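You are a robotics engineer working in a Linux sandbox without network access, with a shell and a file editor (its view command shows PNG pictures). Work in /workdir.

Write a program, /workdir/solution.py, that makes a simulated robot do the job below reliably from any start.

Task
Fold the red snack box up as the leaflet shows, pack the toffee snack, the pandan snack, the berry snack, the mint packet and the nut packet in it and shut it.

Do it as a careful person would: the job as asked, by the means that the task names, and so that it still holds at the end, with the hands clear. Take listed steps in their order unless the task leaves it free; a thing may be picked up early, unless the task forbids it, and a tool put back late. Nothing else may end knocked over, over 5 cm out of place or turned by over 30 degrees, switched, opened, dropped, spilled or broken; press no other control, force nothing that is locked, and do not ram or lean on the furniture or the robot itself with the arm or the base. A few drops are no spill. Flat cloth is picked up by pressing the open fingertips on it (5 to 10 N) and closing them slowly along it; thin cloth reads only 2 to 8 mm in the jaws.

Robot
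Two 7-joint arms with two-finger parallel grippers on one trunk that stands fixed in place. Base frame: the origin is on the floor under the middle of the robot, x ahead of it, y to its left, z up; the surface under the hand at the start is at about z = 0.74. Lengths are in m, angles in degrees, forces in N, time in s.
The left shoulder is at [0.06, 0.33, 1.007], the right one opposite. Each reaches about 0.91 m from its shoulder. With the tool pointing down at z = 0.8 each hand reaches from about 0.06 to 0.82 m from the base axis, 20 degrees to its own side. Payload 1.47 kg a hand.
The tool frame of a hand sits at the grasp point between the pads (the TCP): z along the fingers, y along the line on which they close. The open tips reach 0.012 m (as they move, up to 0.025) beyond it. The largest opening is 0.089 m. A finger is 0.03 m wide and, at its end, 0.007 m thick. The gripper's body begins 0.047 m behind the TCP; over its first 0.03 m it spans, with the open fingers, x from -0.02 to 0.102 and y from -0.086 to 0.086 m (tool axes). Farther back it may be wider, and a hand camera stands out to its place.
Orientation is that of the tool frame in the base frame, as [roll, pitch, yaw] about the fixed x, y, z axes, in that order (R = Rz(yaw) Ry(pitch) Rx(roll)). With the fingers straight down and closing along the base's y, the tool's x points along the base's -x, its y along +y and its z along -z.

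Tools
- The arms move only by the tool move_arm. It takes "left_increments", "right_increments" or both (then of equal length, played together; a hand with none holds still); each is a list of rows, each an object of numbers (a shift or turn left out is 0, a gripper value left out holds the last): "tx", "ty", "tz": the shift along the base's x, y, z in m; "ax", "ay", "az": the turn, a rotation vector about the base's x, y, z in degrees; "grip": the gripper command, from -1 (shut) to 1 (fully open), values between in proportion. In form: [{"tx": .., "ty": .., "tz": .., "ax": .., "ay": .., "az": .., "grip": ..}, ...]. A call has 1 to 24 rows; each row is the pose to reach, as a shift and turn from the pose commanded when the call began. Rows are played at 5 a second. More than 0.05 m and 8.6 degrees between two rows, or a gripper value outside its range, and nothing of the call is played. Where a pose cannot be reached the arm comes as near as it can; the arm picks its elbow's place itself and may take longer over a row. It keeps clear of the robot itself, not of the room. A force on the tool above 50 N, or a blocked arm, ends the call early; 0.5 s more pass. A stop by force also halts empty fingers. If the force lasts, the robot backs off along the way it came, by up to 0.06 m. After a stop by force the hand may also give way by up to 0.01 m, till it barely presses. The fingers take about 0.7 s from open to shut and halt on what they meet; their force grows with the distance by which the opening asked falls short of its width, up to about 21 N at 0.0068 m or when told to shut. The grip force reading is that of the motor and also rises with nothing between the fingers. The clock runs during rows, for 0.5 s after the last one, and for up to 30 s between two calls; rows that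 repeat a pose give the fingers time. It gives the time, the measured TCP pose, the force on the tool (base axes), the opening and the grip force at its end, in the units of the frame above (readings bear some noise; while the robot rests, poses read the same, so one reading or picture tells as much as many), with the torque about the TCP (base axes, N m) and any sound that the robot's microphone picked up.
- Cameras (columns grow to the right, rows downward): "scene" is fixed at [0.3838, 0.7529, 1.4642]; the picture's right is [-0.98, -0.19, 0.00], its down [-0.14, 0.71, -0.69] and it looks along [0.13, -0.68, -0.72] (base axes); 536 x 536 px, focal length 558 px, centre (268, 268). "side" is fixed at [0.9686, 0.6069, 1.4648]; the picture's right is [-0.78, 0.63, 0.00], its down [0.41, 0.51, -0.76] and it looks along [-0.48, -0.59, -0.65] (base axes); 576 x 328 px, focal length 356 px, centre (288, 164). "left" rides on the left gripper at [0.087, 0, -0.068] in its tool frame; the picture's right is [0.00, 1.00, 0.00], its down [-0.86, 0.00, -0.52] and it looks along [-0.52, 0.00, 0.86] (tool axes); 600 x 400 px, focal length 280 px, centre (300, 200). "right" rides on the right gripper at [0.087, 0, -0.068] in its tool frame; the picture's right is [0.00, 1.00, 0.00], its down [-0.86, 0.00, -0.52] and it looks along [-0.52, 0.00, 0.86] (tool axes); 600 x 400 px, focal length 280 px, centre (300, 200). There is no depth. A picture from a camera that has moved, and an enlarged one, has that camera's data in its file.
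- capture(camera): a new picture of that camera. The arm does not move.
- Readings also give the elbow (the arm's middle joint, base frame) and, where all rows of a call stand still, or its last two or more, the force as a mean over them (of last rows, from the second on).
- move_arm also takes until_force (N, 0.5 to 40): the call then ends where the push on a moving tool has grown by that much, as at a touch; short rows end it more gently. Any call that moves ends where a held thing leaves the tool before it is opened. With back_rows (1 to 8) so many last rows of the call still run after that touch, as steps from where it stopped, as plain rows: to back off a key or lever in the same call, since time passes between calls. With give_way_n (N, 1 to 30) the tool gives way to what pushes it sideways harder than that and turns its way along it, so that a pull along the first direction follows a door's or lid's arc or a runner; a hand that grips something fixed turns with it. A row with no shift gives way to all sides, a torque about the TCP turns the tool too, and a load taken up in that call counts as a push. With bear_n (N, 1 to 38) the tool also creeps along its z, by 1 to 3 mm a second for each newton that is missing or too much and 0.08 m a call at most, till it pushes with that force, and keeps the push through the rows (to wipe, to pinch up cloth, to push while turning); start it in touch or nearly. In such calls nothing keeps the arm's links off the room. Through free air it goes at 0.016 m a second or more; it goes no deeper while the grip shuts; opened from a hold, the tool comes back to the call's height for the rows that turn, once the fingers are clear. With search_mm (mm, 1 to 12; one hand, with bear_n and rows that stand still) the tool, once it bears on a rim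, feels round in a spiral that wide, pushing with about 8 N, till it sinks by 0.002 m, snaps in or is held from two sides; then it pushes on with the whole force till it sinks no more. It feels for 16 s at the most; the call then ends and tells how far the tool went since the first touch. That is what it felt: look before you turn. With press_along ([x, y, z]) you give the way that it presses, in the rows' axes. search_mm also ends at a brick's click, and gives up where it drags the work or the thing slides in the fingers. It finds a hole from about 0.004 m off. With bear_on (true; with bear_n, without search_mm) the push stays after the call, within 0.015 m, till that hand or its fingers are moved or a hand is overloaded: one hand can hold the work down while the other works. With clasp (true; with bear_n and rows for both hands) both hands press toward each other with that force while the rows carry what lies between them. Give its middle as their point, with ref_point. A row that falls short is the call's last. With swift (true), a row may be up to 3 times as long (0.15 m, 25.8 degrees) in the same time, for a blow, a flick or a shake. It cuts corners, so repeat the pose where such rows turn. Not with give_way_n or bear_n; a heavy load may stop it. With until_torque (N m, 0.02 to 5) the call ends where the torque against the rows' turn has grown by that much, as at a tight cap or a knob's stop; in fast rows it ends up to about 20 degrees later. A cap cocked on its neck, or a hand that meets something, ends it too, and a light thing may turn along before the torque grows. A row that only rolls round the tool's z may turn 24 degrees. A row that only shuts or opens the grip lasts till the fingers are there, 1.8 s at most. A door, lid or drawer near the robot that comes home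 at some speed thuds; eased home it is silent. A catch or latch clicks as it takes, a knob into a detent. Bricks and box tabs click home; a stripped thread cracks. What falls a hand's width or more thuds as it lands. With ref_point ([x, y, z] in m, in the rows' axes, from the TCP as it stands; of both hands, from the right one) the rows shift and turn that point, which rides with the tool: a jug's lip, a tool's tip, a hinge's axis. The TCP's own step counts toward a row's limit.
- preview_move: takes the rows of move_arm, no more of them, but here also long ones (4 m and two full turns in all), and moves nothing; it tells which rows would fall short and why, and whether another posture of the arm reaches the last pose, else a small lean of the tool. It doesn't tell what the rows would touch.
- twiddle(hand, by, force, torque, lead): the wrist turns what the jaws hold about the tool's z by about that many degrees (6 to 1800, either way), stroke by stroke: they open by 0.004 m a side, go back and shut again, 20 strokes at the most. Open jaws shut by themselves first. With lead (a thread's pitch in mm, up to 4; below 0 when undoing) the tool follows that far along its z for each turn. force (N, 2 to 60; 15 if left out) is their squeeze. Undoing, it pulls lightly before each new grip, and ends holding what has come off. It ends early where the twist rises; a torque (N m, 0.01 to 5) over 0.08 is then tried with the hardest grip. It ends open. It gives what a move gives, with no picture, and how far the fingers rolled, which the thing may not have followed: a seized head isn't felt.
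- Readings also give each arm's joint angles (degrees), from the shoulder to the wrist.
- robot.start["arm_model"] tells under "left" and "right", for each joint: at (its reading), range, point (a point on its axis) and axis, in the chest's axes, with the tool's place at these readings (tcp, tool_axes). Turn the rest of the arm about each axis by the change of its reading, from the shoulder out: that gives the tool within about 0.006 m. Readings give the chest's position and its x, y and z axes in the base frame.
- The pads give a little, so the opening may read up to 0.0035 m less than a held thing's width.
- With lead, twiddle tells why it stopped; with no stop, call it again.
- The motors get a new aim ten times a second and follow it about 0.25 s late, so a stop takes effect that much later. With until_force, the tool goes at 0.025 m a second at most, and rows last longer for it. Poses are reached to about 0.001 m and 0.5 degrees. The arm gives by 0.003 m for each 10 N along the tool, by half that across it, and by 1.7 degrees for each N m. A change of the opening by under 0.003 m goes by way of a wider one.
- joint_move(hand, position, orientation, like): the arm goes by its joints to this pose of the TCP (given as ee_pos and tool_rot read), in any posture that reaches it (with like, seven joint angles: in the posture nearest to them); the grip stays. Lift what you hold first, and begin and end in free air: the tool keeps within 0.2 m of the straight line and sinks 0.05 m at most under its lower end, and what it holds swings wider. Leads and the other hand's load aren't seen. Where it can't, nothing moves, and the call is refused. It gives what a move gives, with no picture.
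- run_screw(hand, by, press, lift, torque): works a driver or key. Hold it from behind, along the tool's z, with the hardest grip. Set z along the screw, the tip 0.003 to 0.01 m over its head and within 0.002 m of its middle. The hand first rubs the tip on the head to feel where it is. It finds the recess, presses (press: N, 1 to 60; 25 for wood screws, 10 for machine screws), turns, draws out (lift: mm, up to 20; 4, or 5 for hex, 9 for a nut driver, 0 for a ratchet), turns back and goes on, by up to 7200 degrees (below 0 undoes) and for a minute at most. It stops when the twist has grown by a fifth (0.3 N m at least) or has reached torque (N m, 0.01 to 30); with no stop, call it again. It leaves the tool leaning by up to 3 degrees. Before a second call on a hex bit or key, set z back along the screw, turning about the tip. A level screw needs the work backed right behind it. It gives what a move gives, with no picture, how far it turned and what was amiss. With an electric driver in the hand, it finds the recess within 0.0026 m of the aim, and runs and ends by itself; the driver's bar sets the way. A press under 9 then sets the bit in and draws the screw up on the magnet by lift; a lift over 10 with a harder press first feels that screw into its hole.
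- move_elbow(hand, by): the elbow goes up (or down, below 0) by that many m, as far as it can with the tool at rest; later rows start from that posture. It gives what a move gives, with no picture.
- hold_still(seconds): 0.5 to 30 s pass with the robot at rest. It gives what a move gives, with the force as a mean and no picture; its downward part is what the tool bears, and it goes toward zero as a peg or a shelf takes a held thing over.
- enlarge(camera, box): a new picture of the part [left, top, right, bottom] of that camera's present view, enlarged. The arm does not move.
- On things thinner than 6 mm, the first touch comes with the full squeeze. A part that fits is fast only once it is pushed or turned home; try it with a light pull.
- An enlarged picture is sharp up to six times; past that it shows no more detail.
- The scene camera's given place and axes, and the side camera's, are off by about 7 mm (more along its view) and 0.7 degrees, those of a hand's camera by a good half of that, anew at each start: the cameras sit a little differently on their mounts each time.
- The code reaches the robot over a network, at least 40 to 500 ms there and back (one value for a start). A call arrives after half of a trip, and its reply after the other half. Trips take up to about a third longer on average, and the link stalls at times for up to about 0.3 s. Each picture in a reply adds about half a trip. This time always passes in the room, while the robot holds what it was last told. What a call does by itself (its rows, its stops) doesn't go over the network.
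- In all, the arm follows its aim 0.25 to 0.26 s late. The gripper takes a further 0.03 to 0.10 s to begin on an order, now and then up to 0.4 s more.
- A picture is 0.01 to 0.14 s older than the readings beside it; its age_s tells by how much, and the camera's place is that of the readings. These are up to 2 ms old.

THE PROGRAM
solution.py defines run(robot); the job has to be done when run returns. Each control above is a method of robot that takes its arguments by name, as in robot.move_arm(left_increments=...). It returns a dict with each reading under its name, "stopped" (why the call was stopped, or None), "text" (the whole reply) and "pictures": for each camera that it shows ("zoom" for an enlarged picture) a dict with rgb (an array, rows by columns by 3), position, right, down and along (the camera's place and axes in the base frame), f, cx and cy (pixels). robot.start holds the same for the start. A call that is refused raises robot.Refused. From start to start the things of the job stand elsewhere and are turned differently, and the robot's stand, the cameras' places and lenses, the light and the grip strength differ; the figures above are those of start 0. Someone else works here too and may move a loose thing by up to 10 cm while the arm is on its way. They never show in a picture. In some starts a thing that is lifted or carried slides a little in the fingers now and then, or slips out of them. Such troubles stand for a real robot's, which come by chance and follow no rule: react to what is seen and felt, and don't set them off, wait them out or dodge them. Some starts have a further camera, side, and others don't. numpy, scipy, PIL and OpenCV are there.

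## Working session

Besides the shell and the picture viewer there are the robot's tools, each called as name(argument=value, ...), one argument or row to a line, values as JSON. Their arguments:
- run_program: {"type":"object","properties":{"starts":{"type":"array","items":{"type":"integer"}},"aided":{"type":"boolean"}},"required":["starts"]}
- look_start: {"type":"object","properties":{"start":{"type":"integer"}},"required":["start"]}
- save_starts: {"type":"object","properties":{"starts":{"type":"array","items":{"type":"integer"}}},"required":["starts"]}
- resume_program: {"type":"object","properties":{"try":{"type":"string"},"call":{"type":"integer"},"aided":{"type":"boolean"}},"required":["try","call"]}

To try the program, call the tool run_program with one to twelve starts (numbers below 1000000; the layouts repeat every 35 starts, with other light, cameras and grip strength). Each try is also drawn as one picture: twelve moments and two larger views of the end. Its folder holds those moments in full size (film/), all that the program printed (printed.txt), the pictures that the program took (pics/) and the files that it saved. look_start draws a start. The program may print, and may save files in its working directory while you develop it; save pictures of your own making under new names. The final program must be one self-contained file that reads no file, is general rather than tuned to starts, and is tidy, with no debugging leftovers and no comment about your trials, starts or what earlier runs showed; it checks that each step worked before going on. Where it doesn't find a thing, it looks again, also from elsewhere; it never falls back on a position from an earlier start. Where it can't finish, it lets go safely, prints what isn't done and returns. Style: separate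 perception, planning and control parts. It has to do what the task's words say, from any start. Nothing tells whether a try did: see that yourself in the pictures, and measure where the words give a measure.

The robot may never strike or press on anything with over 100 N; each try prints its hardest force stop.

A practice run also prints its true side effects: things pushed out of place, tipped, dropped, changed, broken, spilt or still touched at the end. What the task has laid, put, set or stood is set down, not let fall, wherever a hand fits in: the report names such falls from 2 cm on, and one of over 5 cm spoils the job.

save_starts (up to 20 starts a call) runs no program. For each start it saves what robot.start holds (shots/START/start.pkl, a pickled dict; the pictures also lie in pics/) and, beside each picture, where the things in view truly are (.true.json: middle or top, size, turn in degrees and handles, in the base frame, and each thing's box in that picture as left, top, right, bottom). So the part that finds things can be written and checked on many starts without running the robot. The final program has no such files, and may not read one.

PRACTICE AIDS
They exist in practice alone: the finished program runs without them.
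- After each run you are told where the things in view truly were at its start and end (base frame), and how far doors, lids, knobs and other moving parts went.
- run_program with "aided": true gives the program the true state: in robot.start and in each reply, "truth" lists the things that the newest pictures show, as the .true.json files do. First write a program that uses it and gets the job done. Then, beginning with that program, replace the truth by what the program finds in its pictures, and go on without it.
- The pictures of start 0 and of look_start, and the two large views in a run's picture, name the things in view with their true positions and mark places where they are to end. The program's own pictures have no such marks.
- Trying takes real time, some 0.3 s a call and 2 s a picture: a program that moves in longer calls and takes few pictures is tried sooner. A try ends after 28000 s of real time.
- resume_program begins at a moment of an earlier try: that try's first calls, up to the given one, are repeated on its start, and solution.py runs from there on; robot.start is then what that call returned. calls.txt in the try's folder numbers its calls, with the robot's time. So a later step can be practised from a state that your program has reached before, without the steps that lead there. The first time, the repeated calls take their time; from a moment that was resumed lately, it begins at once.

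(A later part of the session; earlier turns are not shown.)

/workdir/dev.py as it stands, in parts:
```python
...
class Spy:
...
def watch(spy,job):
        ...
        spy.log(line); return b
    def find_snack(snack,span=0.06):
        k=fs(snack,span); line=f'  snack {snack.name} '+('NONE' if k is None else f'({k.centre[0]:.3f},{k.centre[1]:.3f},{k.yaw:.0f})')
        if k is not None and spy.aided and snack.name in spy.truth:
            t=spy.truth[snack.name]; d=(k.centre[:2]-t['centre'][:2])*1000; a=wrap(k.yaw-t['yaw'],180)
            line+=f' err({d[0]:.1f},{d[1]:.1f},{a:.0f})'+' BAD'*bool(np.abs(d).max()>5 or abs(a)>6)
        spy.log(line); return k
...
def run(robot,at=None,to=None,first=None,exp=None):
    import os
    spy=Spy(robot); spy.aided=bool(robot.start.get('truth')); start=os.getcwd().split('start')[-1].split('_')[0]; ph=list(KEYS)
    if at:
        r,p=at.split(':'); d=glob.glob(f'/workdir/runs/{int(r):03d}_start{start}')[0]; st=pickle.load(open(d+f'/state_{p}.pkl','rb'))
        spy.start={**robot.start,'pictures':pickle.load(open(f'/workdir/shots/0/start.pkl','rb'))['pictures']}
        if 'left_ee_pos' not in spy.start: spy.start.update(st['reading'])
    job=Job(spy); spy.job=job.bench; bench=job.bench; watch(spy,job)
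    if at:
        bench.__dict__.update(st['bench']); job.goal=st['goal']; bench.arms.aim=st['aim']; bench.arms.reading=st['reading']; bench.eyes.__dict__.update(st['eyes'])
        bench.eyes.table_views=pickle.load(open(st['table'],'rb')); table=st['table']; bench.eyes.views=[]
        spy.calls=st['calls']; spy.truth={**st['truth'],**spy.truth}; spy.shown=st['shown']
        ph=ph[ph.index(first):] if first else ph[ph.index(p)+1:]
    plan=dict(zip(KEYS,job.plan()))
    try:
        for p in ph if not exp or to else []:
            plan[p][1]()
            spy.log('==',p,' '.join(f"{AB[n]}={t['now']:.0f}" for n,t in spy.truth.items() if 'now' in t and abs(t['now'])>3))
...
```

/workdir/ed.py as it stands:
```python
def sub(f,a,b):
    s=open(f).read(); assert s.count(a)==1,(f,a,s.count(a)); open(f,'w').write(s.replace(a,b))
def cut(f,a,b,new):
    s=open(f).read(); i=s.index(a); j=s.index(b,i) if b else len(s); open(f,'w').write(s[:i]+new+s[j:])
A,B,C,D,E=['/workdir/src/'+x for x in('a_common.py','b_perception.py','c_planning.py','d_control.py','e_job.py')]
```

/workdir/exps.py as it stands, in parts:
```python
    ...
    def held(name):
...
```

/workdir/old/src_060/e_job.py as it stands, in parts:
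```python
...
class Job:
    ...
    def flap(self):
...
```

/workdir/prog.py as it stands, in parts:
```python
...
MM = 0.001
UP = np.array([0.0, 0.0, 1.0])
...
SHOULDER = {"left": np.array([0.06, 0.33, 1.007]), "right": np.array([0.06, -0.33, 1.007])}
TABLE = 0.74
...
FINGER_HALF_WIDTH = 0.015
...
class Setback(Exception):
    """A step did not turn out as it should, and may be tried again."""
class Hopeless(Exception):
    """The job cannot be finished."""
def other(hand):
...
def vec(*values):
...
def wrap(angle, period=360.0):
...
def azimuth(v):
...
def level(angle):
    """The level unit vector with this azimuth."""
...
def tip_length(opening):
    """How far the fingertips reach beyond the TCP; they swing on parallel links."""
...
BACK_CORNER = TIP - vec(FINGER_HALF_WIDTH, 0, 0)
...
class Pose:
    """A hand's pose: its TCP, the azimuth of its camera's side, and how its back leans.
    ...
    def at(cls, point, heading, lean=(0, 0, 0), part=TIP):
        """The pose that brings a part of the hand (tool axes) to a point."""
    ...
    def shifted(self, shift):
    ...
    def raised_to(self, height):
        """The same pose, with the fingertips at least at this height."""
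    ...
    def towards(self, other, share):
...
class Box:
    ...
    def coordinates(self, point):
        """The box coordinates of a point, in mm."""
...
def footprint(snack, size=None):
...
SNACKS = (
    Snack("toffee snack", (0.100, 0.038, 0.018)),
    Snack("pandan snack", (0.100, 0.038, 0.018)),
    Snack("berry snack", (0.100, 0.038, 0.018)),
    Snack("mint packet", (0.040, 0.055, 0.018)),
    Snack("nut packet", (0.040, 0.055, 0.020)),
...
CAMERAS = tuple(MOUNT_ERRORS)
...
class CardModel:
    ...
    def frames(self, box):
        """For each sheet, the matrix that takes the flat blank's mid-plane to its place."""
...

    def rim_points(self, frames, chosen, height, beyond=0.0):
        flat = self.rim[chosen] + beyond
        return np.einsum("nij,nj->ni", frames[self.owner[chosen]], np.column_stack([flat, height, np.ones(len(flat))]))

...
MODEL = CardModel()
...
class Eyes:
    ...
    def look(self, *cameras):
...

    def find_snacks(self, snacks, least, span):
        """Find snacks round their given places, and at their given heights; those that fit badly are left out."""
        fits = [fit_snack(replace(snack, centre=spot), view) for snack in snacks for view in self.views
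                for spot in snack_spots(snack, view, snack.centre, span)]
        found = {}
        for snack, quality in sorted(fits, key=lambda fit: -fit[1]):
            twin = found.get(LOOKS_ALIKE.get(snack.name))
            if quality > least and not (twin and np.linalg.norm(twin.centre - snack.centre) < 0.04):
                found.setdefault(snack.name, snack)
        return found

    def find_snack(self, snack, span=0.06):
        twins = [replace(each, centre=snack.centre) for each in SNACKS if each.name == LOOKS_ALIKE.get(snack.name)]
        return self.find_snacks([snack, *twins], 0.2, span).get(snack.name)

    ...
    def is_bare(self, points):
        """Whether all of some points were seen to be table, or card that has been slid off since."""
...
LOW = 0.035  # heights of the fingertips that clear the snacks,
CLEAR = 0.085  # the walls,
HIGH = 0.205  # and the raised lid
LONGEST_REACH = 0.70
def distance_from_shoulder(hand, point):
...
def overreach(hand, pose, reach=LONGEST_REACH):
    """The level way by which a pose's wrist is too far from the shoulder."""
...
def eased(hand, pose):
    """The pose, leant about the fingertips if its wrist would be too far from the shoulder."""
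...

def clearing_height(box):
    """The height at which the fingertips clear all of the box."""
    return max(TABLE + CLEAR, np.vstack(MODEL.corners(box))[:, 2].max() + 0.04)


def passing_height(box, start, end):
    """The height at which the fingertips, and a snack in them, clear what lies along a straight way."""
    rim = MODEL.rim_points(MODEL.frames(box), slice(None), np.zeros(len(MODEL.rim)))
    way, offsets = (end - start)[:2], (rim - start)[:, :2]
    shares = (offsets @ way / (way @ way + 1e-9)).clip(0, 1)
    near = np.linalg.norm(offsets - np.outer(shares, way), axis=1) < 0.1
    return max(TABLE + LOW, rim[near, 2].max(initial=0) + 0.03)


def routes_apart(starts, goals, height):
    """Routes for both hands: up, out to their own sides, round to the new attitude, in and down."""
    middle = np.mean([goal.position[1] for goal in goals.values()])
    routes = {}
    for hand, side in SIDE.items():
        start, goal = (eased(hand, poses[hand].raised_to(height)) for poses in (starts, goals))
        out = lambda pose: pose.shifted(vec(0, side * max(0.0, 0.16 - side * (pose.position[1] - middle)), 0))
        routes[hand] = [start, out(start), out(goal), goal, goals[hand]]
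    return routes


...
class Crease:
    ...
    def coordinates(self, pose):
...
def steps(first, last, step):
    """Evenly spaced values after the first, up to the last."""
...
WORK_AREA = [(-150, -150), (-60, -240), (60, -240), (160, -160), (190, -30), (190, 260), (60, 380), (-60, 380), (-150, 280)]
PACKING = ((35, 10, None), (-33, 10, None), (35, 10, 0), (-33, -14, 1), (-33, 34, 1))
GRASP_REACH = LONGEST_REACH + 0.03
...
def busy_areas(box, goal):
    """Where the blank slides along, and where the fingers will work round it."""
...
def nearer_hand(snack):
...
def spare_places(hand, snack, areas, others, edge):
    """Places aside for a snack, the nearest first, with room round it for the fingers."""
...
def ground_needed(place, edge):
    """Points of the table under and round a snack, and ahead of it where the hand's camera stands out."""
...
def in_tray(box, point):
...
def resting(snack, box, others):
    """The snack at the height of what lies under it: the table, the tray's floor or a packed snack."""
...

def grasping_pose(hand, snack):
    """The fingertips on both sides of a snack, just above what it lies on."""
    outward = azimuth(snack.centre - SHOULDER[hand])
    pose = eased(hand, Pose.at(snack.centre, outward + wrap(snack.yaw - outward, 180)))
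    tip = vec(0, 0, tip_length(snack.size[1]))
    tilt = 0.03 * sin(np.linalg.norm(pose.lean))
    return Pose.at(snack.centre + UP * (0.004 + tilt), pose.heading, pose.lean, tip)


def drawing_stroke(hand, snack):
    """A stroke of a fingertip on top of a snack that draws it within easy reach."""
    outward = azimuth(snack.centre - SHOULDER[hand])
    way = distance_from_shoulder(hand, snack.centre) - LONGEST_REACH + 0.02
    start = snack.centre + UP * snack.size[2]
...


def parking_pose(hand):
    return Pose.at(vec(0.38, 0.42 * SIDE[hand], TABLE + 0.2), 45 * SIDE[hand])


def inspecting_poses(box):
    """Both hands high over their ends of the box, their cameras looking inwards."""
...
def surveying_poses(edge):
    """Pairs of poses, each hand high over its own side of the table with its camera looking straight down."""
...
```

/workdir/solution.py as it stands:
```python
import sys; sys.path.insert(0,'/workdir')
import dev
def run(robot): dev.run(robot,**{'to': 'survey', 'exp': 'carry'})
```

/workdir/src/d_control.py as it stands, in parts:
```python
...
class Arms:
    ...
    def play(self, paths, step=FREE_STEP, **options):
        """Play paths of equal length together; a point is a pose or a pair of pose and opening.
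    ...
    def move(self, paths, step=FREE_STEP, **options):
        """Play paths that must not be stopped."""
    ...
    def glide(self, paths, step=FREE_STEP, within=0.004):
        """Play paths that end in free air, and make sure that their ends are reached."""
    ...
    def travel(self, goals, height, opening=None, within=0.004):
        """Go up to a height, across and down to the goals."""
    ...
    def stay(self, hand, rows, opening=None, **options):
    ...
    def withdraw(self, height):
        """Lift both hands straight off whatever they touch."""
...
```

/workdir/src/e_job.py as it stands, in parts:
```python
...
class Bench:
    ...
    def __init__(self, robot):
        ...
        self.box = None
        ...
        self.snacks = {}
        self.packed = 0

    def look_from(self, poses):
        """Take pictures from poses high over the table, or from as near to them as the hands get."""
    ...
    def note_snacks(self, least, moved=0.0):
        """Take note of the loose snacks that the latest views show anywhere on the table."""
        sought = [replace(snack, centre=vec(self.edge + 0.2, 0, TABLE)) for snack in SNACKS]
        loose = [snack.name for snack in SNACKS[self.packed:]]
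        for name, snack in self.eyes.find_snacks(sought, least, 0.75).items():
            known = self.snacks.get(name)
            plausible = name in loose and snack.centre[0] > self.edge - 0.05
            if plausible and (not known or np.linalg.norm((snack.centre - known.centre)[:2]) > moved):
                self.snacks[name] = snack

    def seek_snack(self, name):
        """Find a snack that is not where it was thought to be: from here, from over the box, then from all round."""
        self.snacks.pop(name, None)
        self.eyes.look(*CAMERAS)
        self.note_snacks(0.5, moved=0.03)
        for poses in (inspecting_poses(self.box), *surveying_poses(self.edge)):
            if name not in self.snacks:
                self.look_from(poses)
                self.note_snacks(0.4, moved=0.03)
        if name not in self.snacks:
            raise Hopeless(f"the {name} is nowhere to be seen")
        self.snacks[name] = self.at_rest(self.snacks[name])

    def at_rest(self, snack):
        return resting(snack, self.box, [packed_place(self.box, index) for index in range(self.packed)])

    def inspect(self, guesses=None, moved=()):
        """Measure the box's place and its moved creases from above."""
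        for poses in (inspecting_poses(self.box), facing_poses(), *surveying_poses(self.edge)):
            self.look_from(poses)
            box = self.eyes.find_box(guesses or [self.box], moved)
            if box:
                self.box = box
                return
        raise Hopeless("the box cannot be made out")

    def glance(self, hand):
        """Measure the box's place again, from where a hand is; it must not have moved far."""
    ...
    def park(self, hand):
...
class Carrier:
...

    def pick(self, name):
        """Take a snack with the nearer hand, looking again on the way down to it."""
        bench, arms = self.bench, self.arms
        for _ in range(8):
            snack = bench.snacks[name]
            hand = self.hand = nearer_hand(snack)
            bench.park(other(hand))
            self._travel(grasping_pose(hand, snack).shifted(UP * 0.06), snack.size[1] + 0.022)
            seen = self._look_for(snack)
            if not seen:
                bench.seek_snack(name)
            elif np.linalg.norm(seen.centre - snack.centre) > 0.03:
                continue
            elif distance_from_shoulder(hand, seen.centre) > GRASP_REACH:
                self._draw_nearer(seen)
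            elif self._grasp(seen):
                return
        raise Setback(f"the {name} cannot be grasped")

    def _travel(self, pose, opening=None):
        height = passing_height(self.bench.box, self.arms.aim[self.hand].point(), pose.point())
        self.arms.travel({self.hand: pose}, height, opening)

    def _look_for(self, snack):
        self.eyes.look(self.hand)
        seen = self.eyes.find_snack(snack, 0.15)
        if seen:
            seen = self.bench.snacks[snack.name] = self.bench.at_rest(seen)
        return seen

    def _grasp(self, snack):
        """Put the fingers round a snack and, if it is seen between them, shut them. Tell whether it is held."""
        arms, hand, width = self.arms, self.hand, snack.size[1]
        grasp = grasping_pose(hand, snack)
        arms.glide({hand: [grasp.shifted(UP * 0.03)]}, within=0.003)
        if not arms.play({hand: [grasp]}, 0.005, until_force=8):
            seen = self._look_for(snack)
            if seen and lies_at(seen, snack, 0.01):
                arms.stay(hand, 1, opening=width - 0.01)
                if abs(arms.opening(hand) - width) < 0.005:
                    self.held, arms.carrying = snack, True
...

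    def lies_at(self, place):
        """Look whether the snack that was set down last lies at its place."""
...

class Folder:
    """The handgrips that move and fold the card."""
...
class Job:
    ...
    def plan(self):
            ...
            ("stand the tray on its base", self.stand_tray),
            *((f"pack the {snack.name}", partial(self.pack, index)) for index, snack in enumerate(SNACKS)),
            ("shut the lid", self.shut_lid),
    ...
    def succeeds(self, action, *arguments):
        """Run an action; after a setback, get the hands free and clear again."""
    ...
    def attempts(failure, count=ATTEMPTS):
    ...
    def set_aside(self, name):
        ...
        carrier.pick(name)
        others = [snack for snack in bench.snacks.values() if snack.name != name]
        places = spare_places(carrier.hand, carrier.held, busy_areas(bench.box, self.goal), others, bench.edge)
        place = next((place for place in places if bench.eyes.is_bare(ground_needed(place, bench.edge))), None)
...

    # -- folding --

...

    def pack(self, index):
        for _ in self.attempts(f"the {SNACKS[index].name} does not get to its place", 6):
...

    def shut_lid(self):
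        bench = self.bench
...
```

```bash
cd /workdir
cat > /tmp/e5.py <<'EOF'
import sys; sys.path.insert(0,'/workdir')
from ed import *
sub(B,'''    def rim_points(self, frames''','''    def whole_rim(self, box):
        return self.rim_points(self.frames(box), slice(None), np.zeros(len(self.rim)))

    def rim_points(self, frames''')
sub(B,'''    def find_snacks(self, snacks, least, span):''','''    def find_snacks(self, snacks, least, span, views=None):''')
sub(B,'''for snack in snacks for view in self.views
''','''for snack in snacks for view in views or self.views
''')
sub(B,'''    def find_snack(self, snack, span=0.06):
''','''    def find_snack(self, snack, span=0.15):
        """Find a snack near its given place, in the view of a hand just above it."""
''')
sub(B,"[snack, *twins], 0.2, span)","[snack, *twins], 0.2, span, self.near_views)")
cut(C,'def clearing_height','def routes_apart','''def clearing_height(box):
    """The height at which the fingertips clear all of the box."""
    return max(TABLE + CLEAR, MODEL.whole_rim(box)[:, 2].max() + 0.04)


def passing_height(box, start, end):
    """The height of the fingertips at which a hand, and a snack in it, clear the box on a straight way."""
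    rim = MODEL.whole_rim(box)
    way, offsets = (end - start)[:2], (rim - start)[:, :2]
    shares = (offsets @ way / (way @ way + 1e-9)).clip(0, 1)
    distances = np.linalg.norm(offsets - np.outer(shares, way), axis=1)
    return max(TABLE + LOW, rim[distances < 0.075, 2].max(initial=0) + 0.03, rim[distances < 0.125, 2].max(initial=0) - 0.04)


''')
sub(C,"PACKING = ((35, 10, None), (-33, 10, None), (35, 10, 0), (-33, -14, 1), (-33, 34, 1))",
"PACKING = ((35, 10), (-33, 10), (35, 10), (-33, -14), (-33, 34))  # two bars on the floor, the rest on them")
cut(C,'def lies_at(','def grasping_pose','''def lies_at(snack, place):
    return np.linalg.norm((snack.centre - place.centre)[:2]) < 0.012 and abs(wrap(snack.yaw - place.yaw, 180)) < 15


def is_stowed(box, snack):
    """Whether a snack lies in the tray, under the lid and clear of the wings and the flap."""
    corners = np.array([box.coordinates(corner) for corner in footprint(snack)])
    return bool(np.all(np.abs(corners - (0, 5, 0)) < (82, 72, 50 - snack.size[2] / MM)))


def packing_place(box, snack, others):
    """A snack's own place in the tray or, if too much lies there, the lowest of the other places."""
    x, y = PACKING[[each.name for each in SNACKS].index(snack.name)]
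    own, *rest = (resting(replace(snack, centre=box.place(*spot), yaw=box.yaw + 90), box, others)
                  for spot in ((x, y), (-x, y), (0, y), (x, 20 - y), (-x, 20 - y)))
    return own if is_stowed(box, own) else min(rest, key=lambda place: place.centre[2])


''')
cut(C,'def drawing_stroke','def parking_pose','''def jaw_opening(box, snack):
    return snack.size[1] + (0.014 if in_tray(box, snack.centre) else 0.022)


def can_grasp(box, hand, snack):
    """Whether a snack is within reach, and the open hand round it would keep clear of the box."""
    grasp, opening = grasping_pose(hand, snack), jaw_opening(box, snack)
    x, y, z = ((MODEL.whole_rim(box) - grasp.position) @ grasp.axes).T
    behind = tip_length(opening) - z
    spread = np.interp(behind, [0.041, 0.058], [opening / 2 + 0.013, 0.052 + 0.38 * opening])
    at_fingers = (behind > 0.002) & (np.abs(x) < FINGER_HALF_WIDTH + 0.003) & (np.abs(y) < spread)
    at_body = (z < -0.047) & (np.abs(x - 0.025) < 0.085) & (np.abs(y) < 0.055)
    return distance_from_shoulder(hand, snack.centre) < GRASP_REACH and not (at_fingers | at_body).any()


def drawing_way(box, hand, snack, edge):
    """The way to draw a snack that cannot be grasped: to the tray's middle, within reach, or away from the box."""
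    excess = distance_from_shoulder(hand, snack.centre) - LONGEST_REACH
    if in_tray(box, snack.centre):
        way = level(azimuth(box.centre - snack.centre)) * 0.025
    elif excess > 0:
        way = level(azimuth(SHOULDER[hand] - snack.centre)) * (excess + 0.02)
    else:
        way = level(azimuth(snack.centre - box.place(0, np.clip(box.coordinates(snack.centre)[1], -40, 200)))) * 0.04
    return vec(max(way[0], edge + 0.02 - snack.centre[0]), way[1], 0)


def drawing_pose(hand, snack):
    """A fingertip's corner on top of a snack."""
    outward = azimuth(snack.centre - SHOULDER[hand])
    top = snack.centre + UP * snack.size[2]
    return Pose.at(top, outward, eased(hand, Pose.at(top + level(outward) * 0.03, outward)).lean, BACK_CORNER)


def carrying_path(box, hand, start, end):
    """From above one grasp to above another: as low as the box allows, and round the lid rather than over it."""
    corners = [start.point(), end.point()]
    if passing_height(box, *corners) > TABLE + CLEAR + 0.02:
        beside = (Pose.at(box.place(215, np.clip(box.coordinates(corner)[1], 40, 370)), 0) for corner in corners)
        corners[1:1] = [pose.point() - overreach(hand, pose, GRASP_REACH) for pose in beside]
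    points = [corners[0]] + [first + (second - first) * share for first, second in zip(corners, corners[1:])
                             for share in steps(0, 1, 0.04 / max(0.04, np.linalg.norm(second - first)))]
    legs = [passing_height(box, first, second) for first, second in zip(points, points[1:])]
    heights = np.maximum([legs[0], *legs], [*legs, legs[-1]])
    turned = max(1, np.argmax(np.append(heights, np.inf)[1:] > TABLE + LOW))
    attitudes = [start.towards(end, min(1, index / turned)) for index in range(len(points))]
    return [eased(hand, Pose.at(vec(*point[:2], height), pose.heading, pose.lean))
            for point, height, pose in zip(points, heights, attitudes)]


''')
cut(E,'    def seek_snack(','    def inspect(','''    def seek_snack(self, name):
        """Find a snack that is not where it was thought to be: from here, from over the box, then from all round."""
        self.snacks.pop(name, None)
        self.eyes.look(*CAMERAS)
        self.note_snacks(0.6, moved=0.03)
        for least in (0.45, 0.2):
            for poses in (inspecting_poses(self.box), *surveying_poses(self.edge)):
                if name not in self.snacks:
                    self.look_from(poses)
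                    self.note_snacks(least, moved=np.inf)
        if name not in self.snacks:
            raise Hopeless(f"the {name} is nowhere to be seen")

    def others(self, name):
        return [snack for snack in self.snacks.values() if snack.name != name]

    def at_rest(self, snack):
        return resting(snack, self.box, self.others(snack.name))

    def locate_snack(self, snack):
        """Measure a snack's place in the latest view of a hand above it; None if it is not seen."""
        seen = self.eyes.find_snack(snack)
        if seen:
            seen = self.snacks[snack.name] = self.at_rest(seen)
        return seen

''')
sub(E,'''                self.snacks[name] = snack
''','''                self.snacks[name] = self.at_rest(snack) if self.box else snack
''')
cut(E,'    def pick(self, name):','class Folder:','''    def pick(self, name):
        """Take a snack with the nearer hand; one that lies awkwardly is first drawn to a better place."""
        bench, misses = self.bench, 0
        for _ in range(10):
            snack = bench.snacks[name]
            hand = self.hand = nearer_hand(snack)
            bench.park(other(hand))
            self._hover(grasping_pose(hand, snack), jaw_opening(bench.box, snack))
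            self.eyes.look(hand)
            seen = bench.locate_snack(snack)
            if not seen:
                bench.seek_snack(name)
            elif np.linalg.norm(seen.centre - snack.centre) > 0.015:
                continue
            elif misses > 1 or not can_grasp(bench.box, hand, seen):
                self._draw(seen)
                misses = 0
            elif self._grasp(seen):
                return
            else:
                misses += 1
        raise Setback(f"the {name} cannot be grasped")

    def _hover(self, pose, opening):
        box, start, end = self.bench.box, self.arms.aim[self.hand].point(), pose.point()
        above = pose.shifted(UP * 0.06).raised_to(passing_height(box, end, end))
        self.arms.travel({self.hand: above}, passing_height(box, start, end), opening)

    def _touch(self, pose):
        """Go down to a pose, or as far as the first touch."""
        stopped = self.arms.play({self.hand: [pose]}, 0.005, until_force=7)
        if stopped and "as was asked" not in stopped:
            raise Setback(f"a move was stopped: {stopped}")

    def _rise(self, opening=None):
        aim = self.arms.aim[self.hand]
        self.arms.move({self.hand: [(aim, opening)] * 2 + [aim.raised_to(TABLE + CLEAR)]})

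    def _grasp(self, snack):
        """Put the fingers round a snack and, if it is seen between them, shut them. Tell whether it is held."""
        arms, hand, width = self.arms, self.hand, snack.size[1]
        grasp, opening = grasping_pose(hand, snack), jaw_opening(self.bench.box, snack)
        arms.glide({hand: [(grasp.shifted(UP * 0.055), opening)]}, within=0.003)
        self._touch(grasp)
        self.eyes.look(hand)
        seen = self.bench.locate_snack(snack)
        if seen and lies_at(seen, snack):
            arms.stay(hand, 1, opening=width - 0.012)
            if abs(arms.opening(hand) - width) < 0.007:
                self.held, arms.carrying = snack, True
                return True
        self._rise(opening)
        return False

    def _draw(self, snack):
        """Draw a snack along with a fingertip on its top."""
        arms, hand, bench = self.arms, self.hand, self.bench
        pose, way = drawing_pose(hand, snack), drawing_way(bench.box, hand, snack, bench.edge)
        self._hover(pose.shifted(-UP * 0.015), 0.0)
        self._touch(pose.shifted(-UP * 0.012))
        arms.move({hand: [arms.aim[hand].shifted(way - UP * 0.001)]}, 0.006)
        self._rise()
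        bench.snacks[snack.name] = bench.at_rest(replace(snack, centre=snack.centre + way))

    def put(self, place):
        """Carry the held snack to a place, lower it till it touches, and let go."""
        arms, hand, bench = self.arms, self.hand, self.bench
        pose = grasping_pose(hand, place)
        path = carrying_path(bench.box, hand, arms.aim[hand], pose)
        arms.glide({hand: [*path, pose.raised_to(TABLE + min(LOW + 0.015, path[-1].point()[2] - TABLE))]}, within=0.003)
        self._touch(pose.shifted(-UP * (place.centre[2] - TABLE + 0.004)))
        if not self._still_held():
            raise Setback(f"the {place.name} has slipped from the fingers")
        if arms.aim[hand].position[2] > pose.position[2] + 0.012:
            raise Setback(f"something is in the way of the {place.name}")
        self.held, arms.carrying = None, False
        bench.snacks[place.name] = place
        arms.move({hand: [(arms.aim[hand].shifted(UP * 0.002), None)]})
        arms.stay(hand, 1, opening=place.size[1] + 0.01)
        self._rise()

    def _still_held(self):
        return self.arms.opening(self.hand) > self.held.size[1] - 0.009

    def give_up(self):
        """Put a held snack back where it was taken; if it has been lost, find where it lies."""
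        snack = self.held
        if snack and self._still_held():
            self.put(snack)
        elif snack:
            self.held, self.arms.carrying = None, False
            self.arms.withdraw(TABLE + HIGH)
            self.bench.seek_snack(snack.name)


''')
cut(E,'''        others = [snack for snack in bench.snacks.values() if snack.name != name]
        places''','''    # -- folding --''','''        places = spare_places(carrier.hand, carrier.held, busy_areas(bench.box, self.goal), bench.others(name), bench.edge)
        place = next((place for place in places if bench.eyes.is_bare(ground_needed(place, bench.edge))), None)
        if not place:
            raise Hopeless(f"there is no room to set the {name} aside")
        carrier.put(place)
        bench.eyes.look(carrier.hand)
        if not bench.locate_snack(place):
            bench.seek_snack(name)

''')
cut(E,'    def pack(self, index):','    def shut_lid(','''    def pack(self, name):
        bench = self.bench
        for attempt in self.attempts(f"the {name} does not get into the tray", 6):
            if self.succeeds(self.put_in_tray, name):
                break
            bench.inspect()
            if attempt > 2 and is_stowed(bench.box, bench.snacks[name]):
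                break
        bench.packed.append(name)

    def put_in_tray(self, name):
        bench, carrier = self.bench, self.carrier
        carrier.pick(name)
        place = packing_place(bench.box, carrier.held, bench.others(name))
        carrier.put(place)
        bench.glance(carrier.hand)
        seen = bench.locate_snack(place)
        if not seen or not is_stowed(bench.box, seen):
            raise Setback(f"the {name} does not lie well in the tray")

''')
sub(E,"partial(self.pack, index)) for index, snack in enumerate(SNACKS))","partial(self.pack, snack.name)) for snack in SNACKS)")
sub(E,"self.packed = 0","self.packed = []")
sub(E,'''        loose = [snack.name for snack in SNACKS[self.packed:]]
''','')
sub(E,"plausible = name in loose and","plausible = name not in self.packed and")
sub('/workdir/dev.py',"def find_snack(snack,span=0.06):","def find_snack(snack,span=0.15):")
sub('/workdir/dev.py',"        bench.__dict__.update(st['bench']);","        bench.__dict__.update(st['bench']); bench.packed=bench.packed if isinstance(bench.packed,list) else [k.name for k in SNACKS[:bench.packed]];")
EOF
python /tmp/e5.py; grep -h "changed by as much" runs/062_start103/trace.txt | head -1 | cut -c1-20; grep -o "the force on the tool changed by as much[^;]*" runs/062_start103/*.txt | head -2; grep -rn "as was a" start0 runs/062_start103/printed.txt 2>/dev/null | head -2; sed -n '/def play/,/def _recover/p' src/d_control.py | tail -22
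```

```text
57 succeeds.set_down
runs/062_start103/trace.txt:the force on the tool changed by as much as was as nut[0.536, 0.443, 0.75]84/1
            stopped = self.reading["stopped"]
            short = re.search(r"out of reach.*?row (\d+)", self.reading["text"])
            if not stopped and not short:
                self.aim.update({hand: path[-1][0] for hand, path in batch.items()})
                rows = {hand: path[ROWS_PER_CALL:] for hand, path in rows.items()}
                continue
            for hand in HANDS:
                if hand in paths or stopped and hand in self.pressing:
                    self.sync(hand)
            if stopped:
                row = re.search(r"row (\d+)", stopped)
                if not row or not self._recover(stopped, paths):
                    return stopped
                played = int(row.group(1)) - 1
            else:
                played = int(short.group(1))
                if played >= len(next(iter(rows.values()))):
                    return "the end of the path is out of reach"
            rows = self._interpolate({hand: path[played:] for hand, path in rows.items()}, step)
        return "the path is stopped again and again"

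    def _recover(self, stopped, moving):
```

```bash
cd /workdir && wc -l src/* && cat build.py
```

```text
  250 src/a_common.py
  490 src/b_perception.py
  444 src/c_planning.py
  217 src/d_control.py
  614 src/e_job.py
 2015 total
import glob,sys
code='\n\n'.join(open(f).read() for f in sorted(glob.glob('/workdir/src/*.py')))
open('/workdir/prog.py','w').write(code)
if sys.argv[1:]==['final']: open('/workdir/solution.py','w').write(code)
else:
    a=dict(x.split('=') for x in sys.argv[1:])
    open('/workdir/solution.py','w').write(f"import sys; sys.path.insert(0,'/workdir')\nimport dev\ndef run(robot): dev.run(robot,**{a!r})\n")
    if 'at' in a:
        import pickle,prog
        r,ph=a['at'].split(':')
        for d in glob.glob(f'/workdir/runs/{int(r):03d}_*/state_{ph}.pkl'): print('resume',d.split('/')[-2],'call',pickle.load(open(d,'rb'))['calls'])
```

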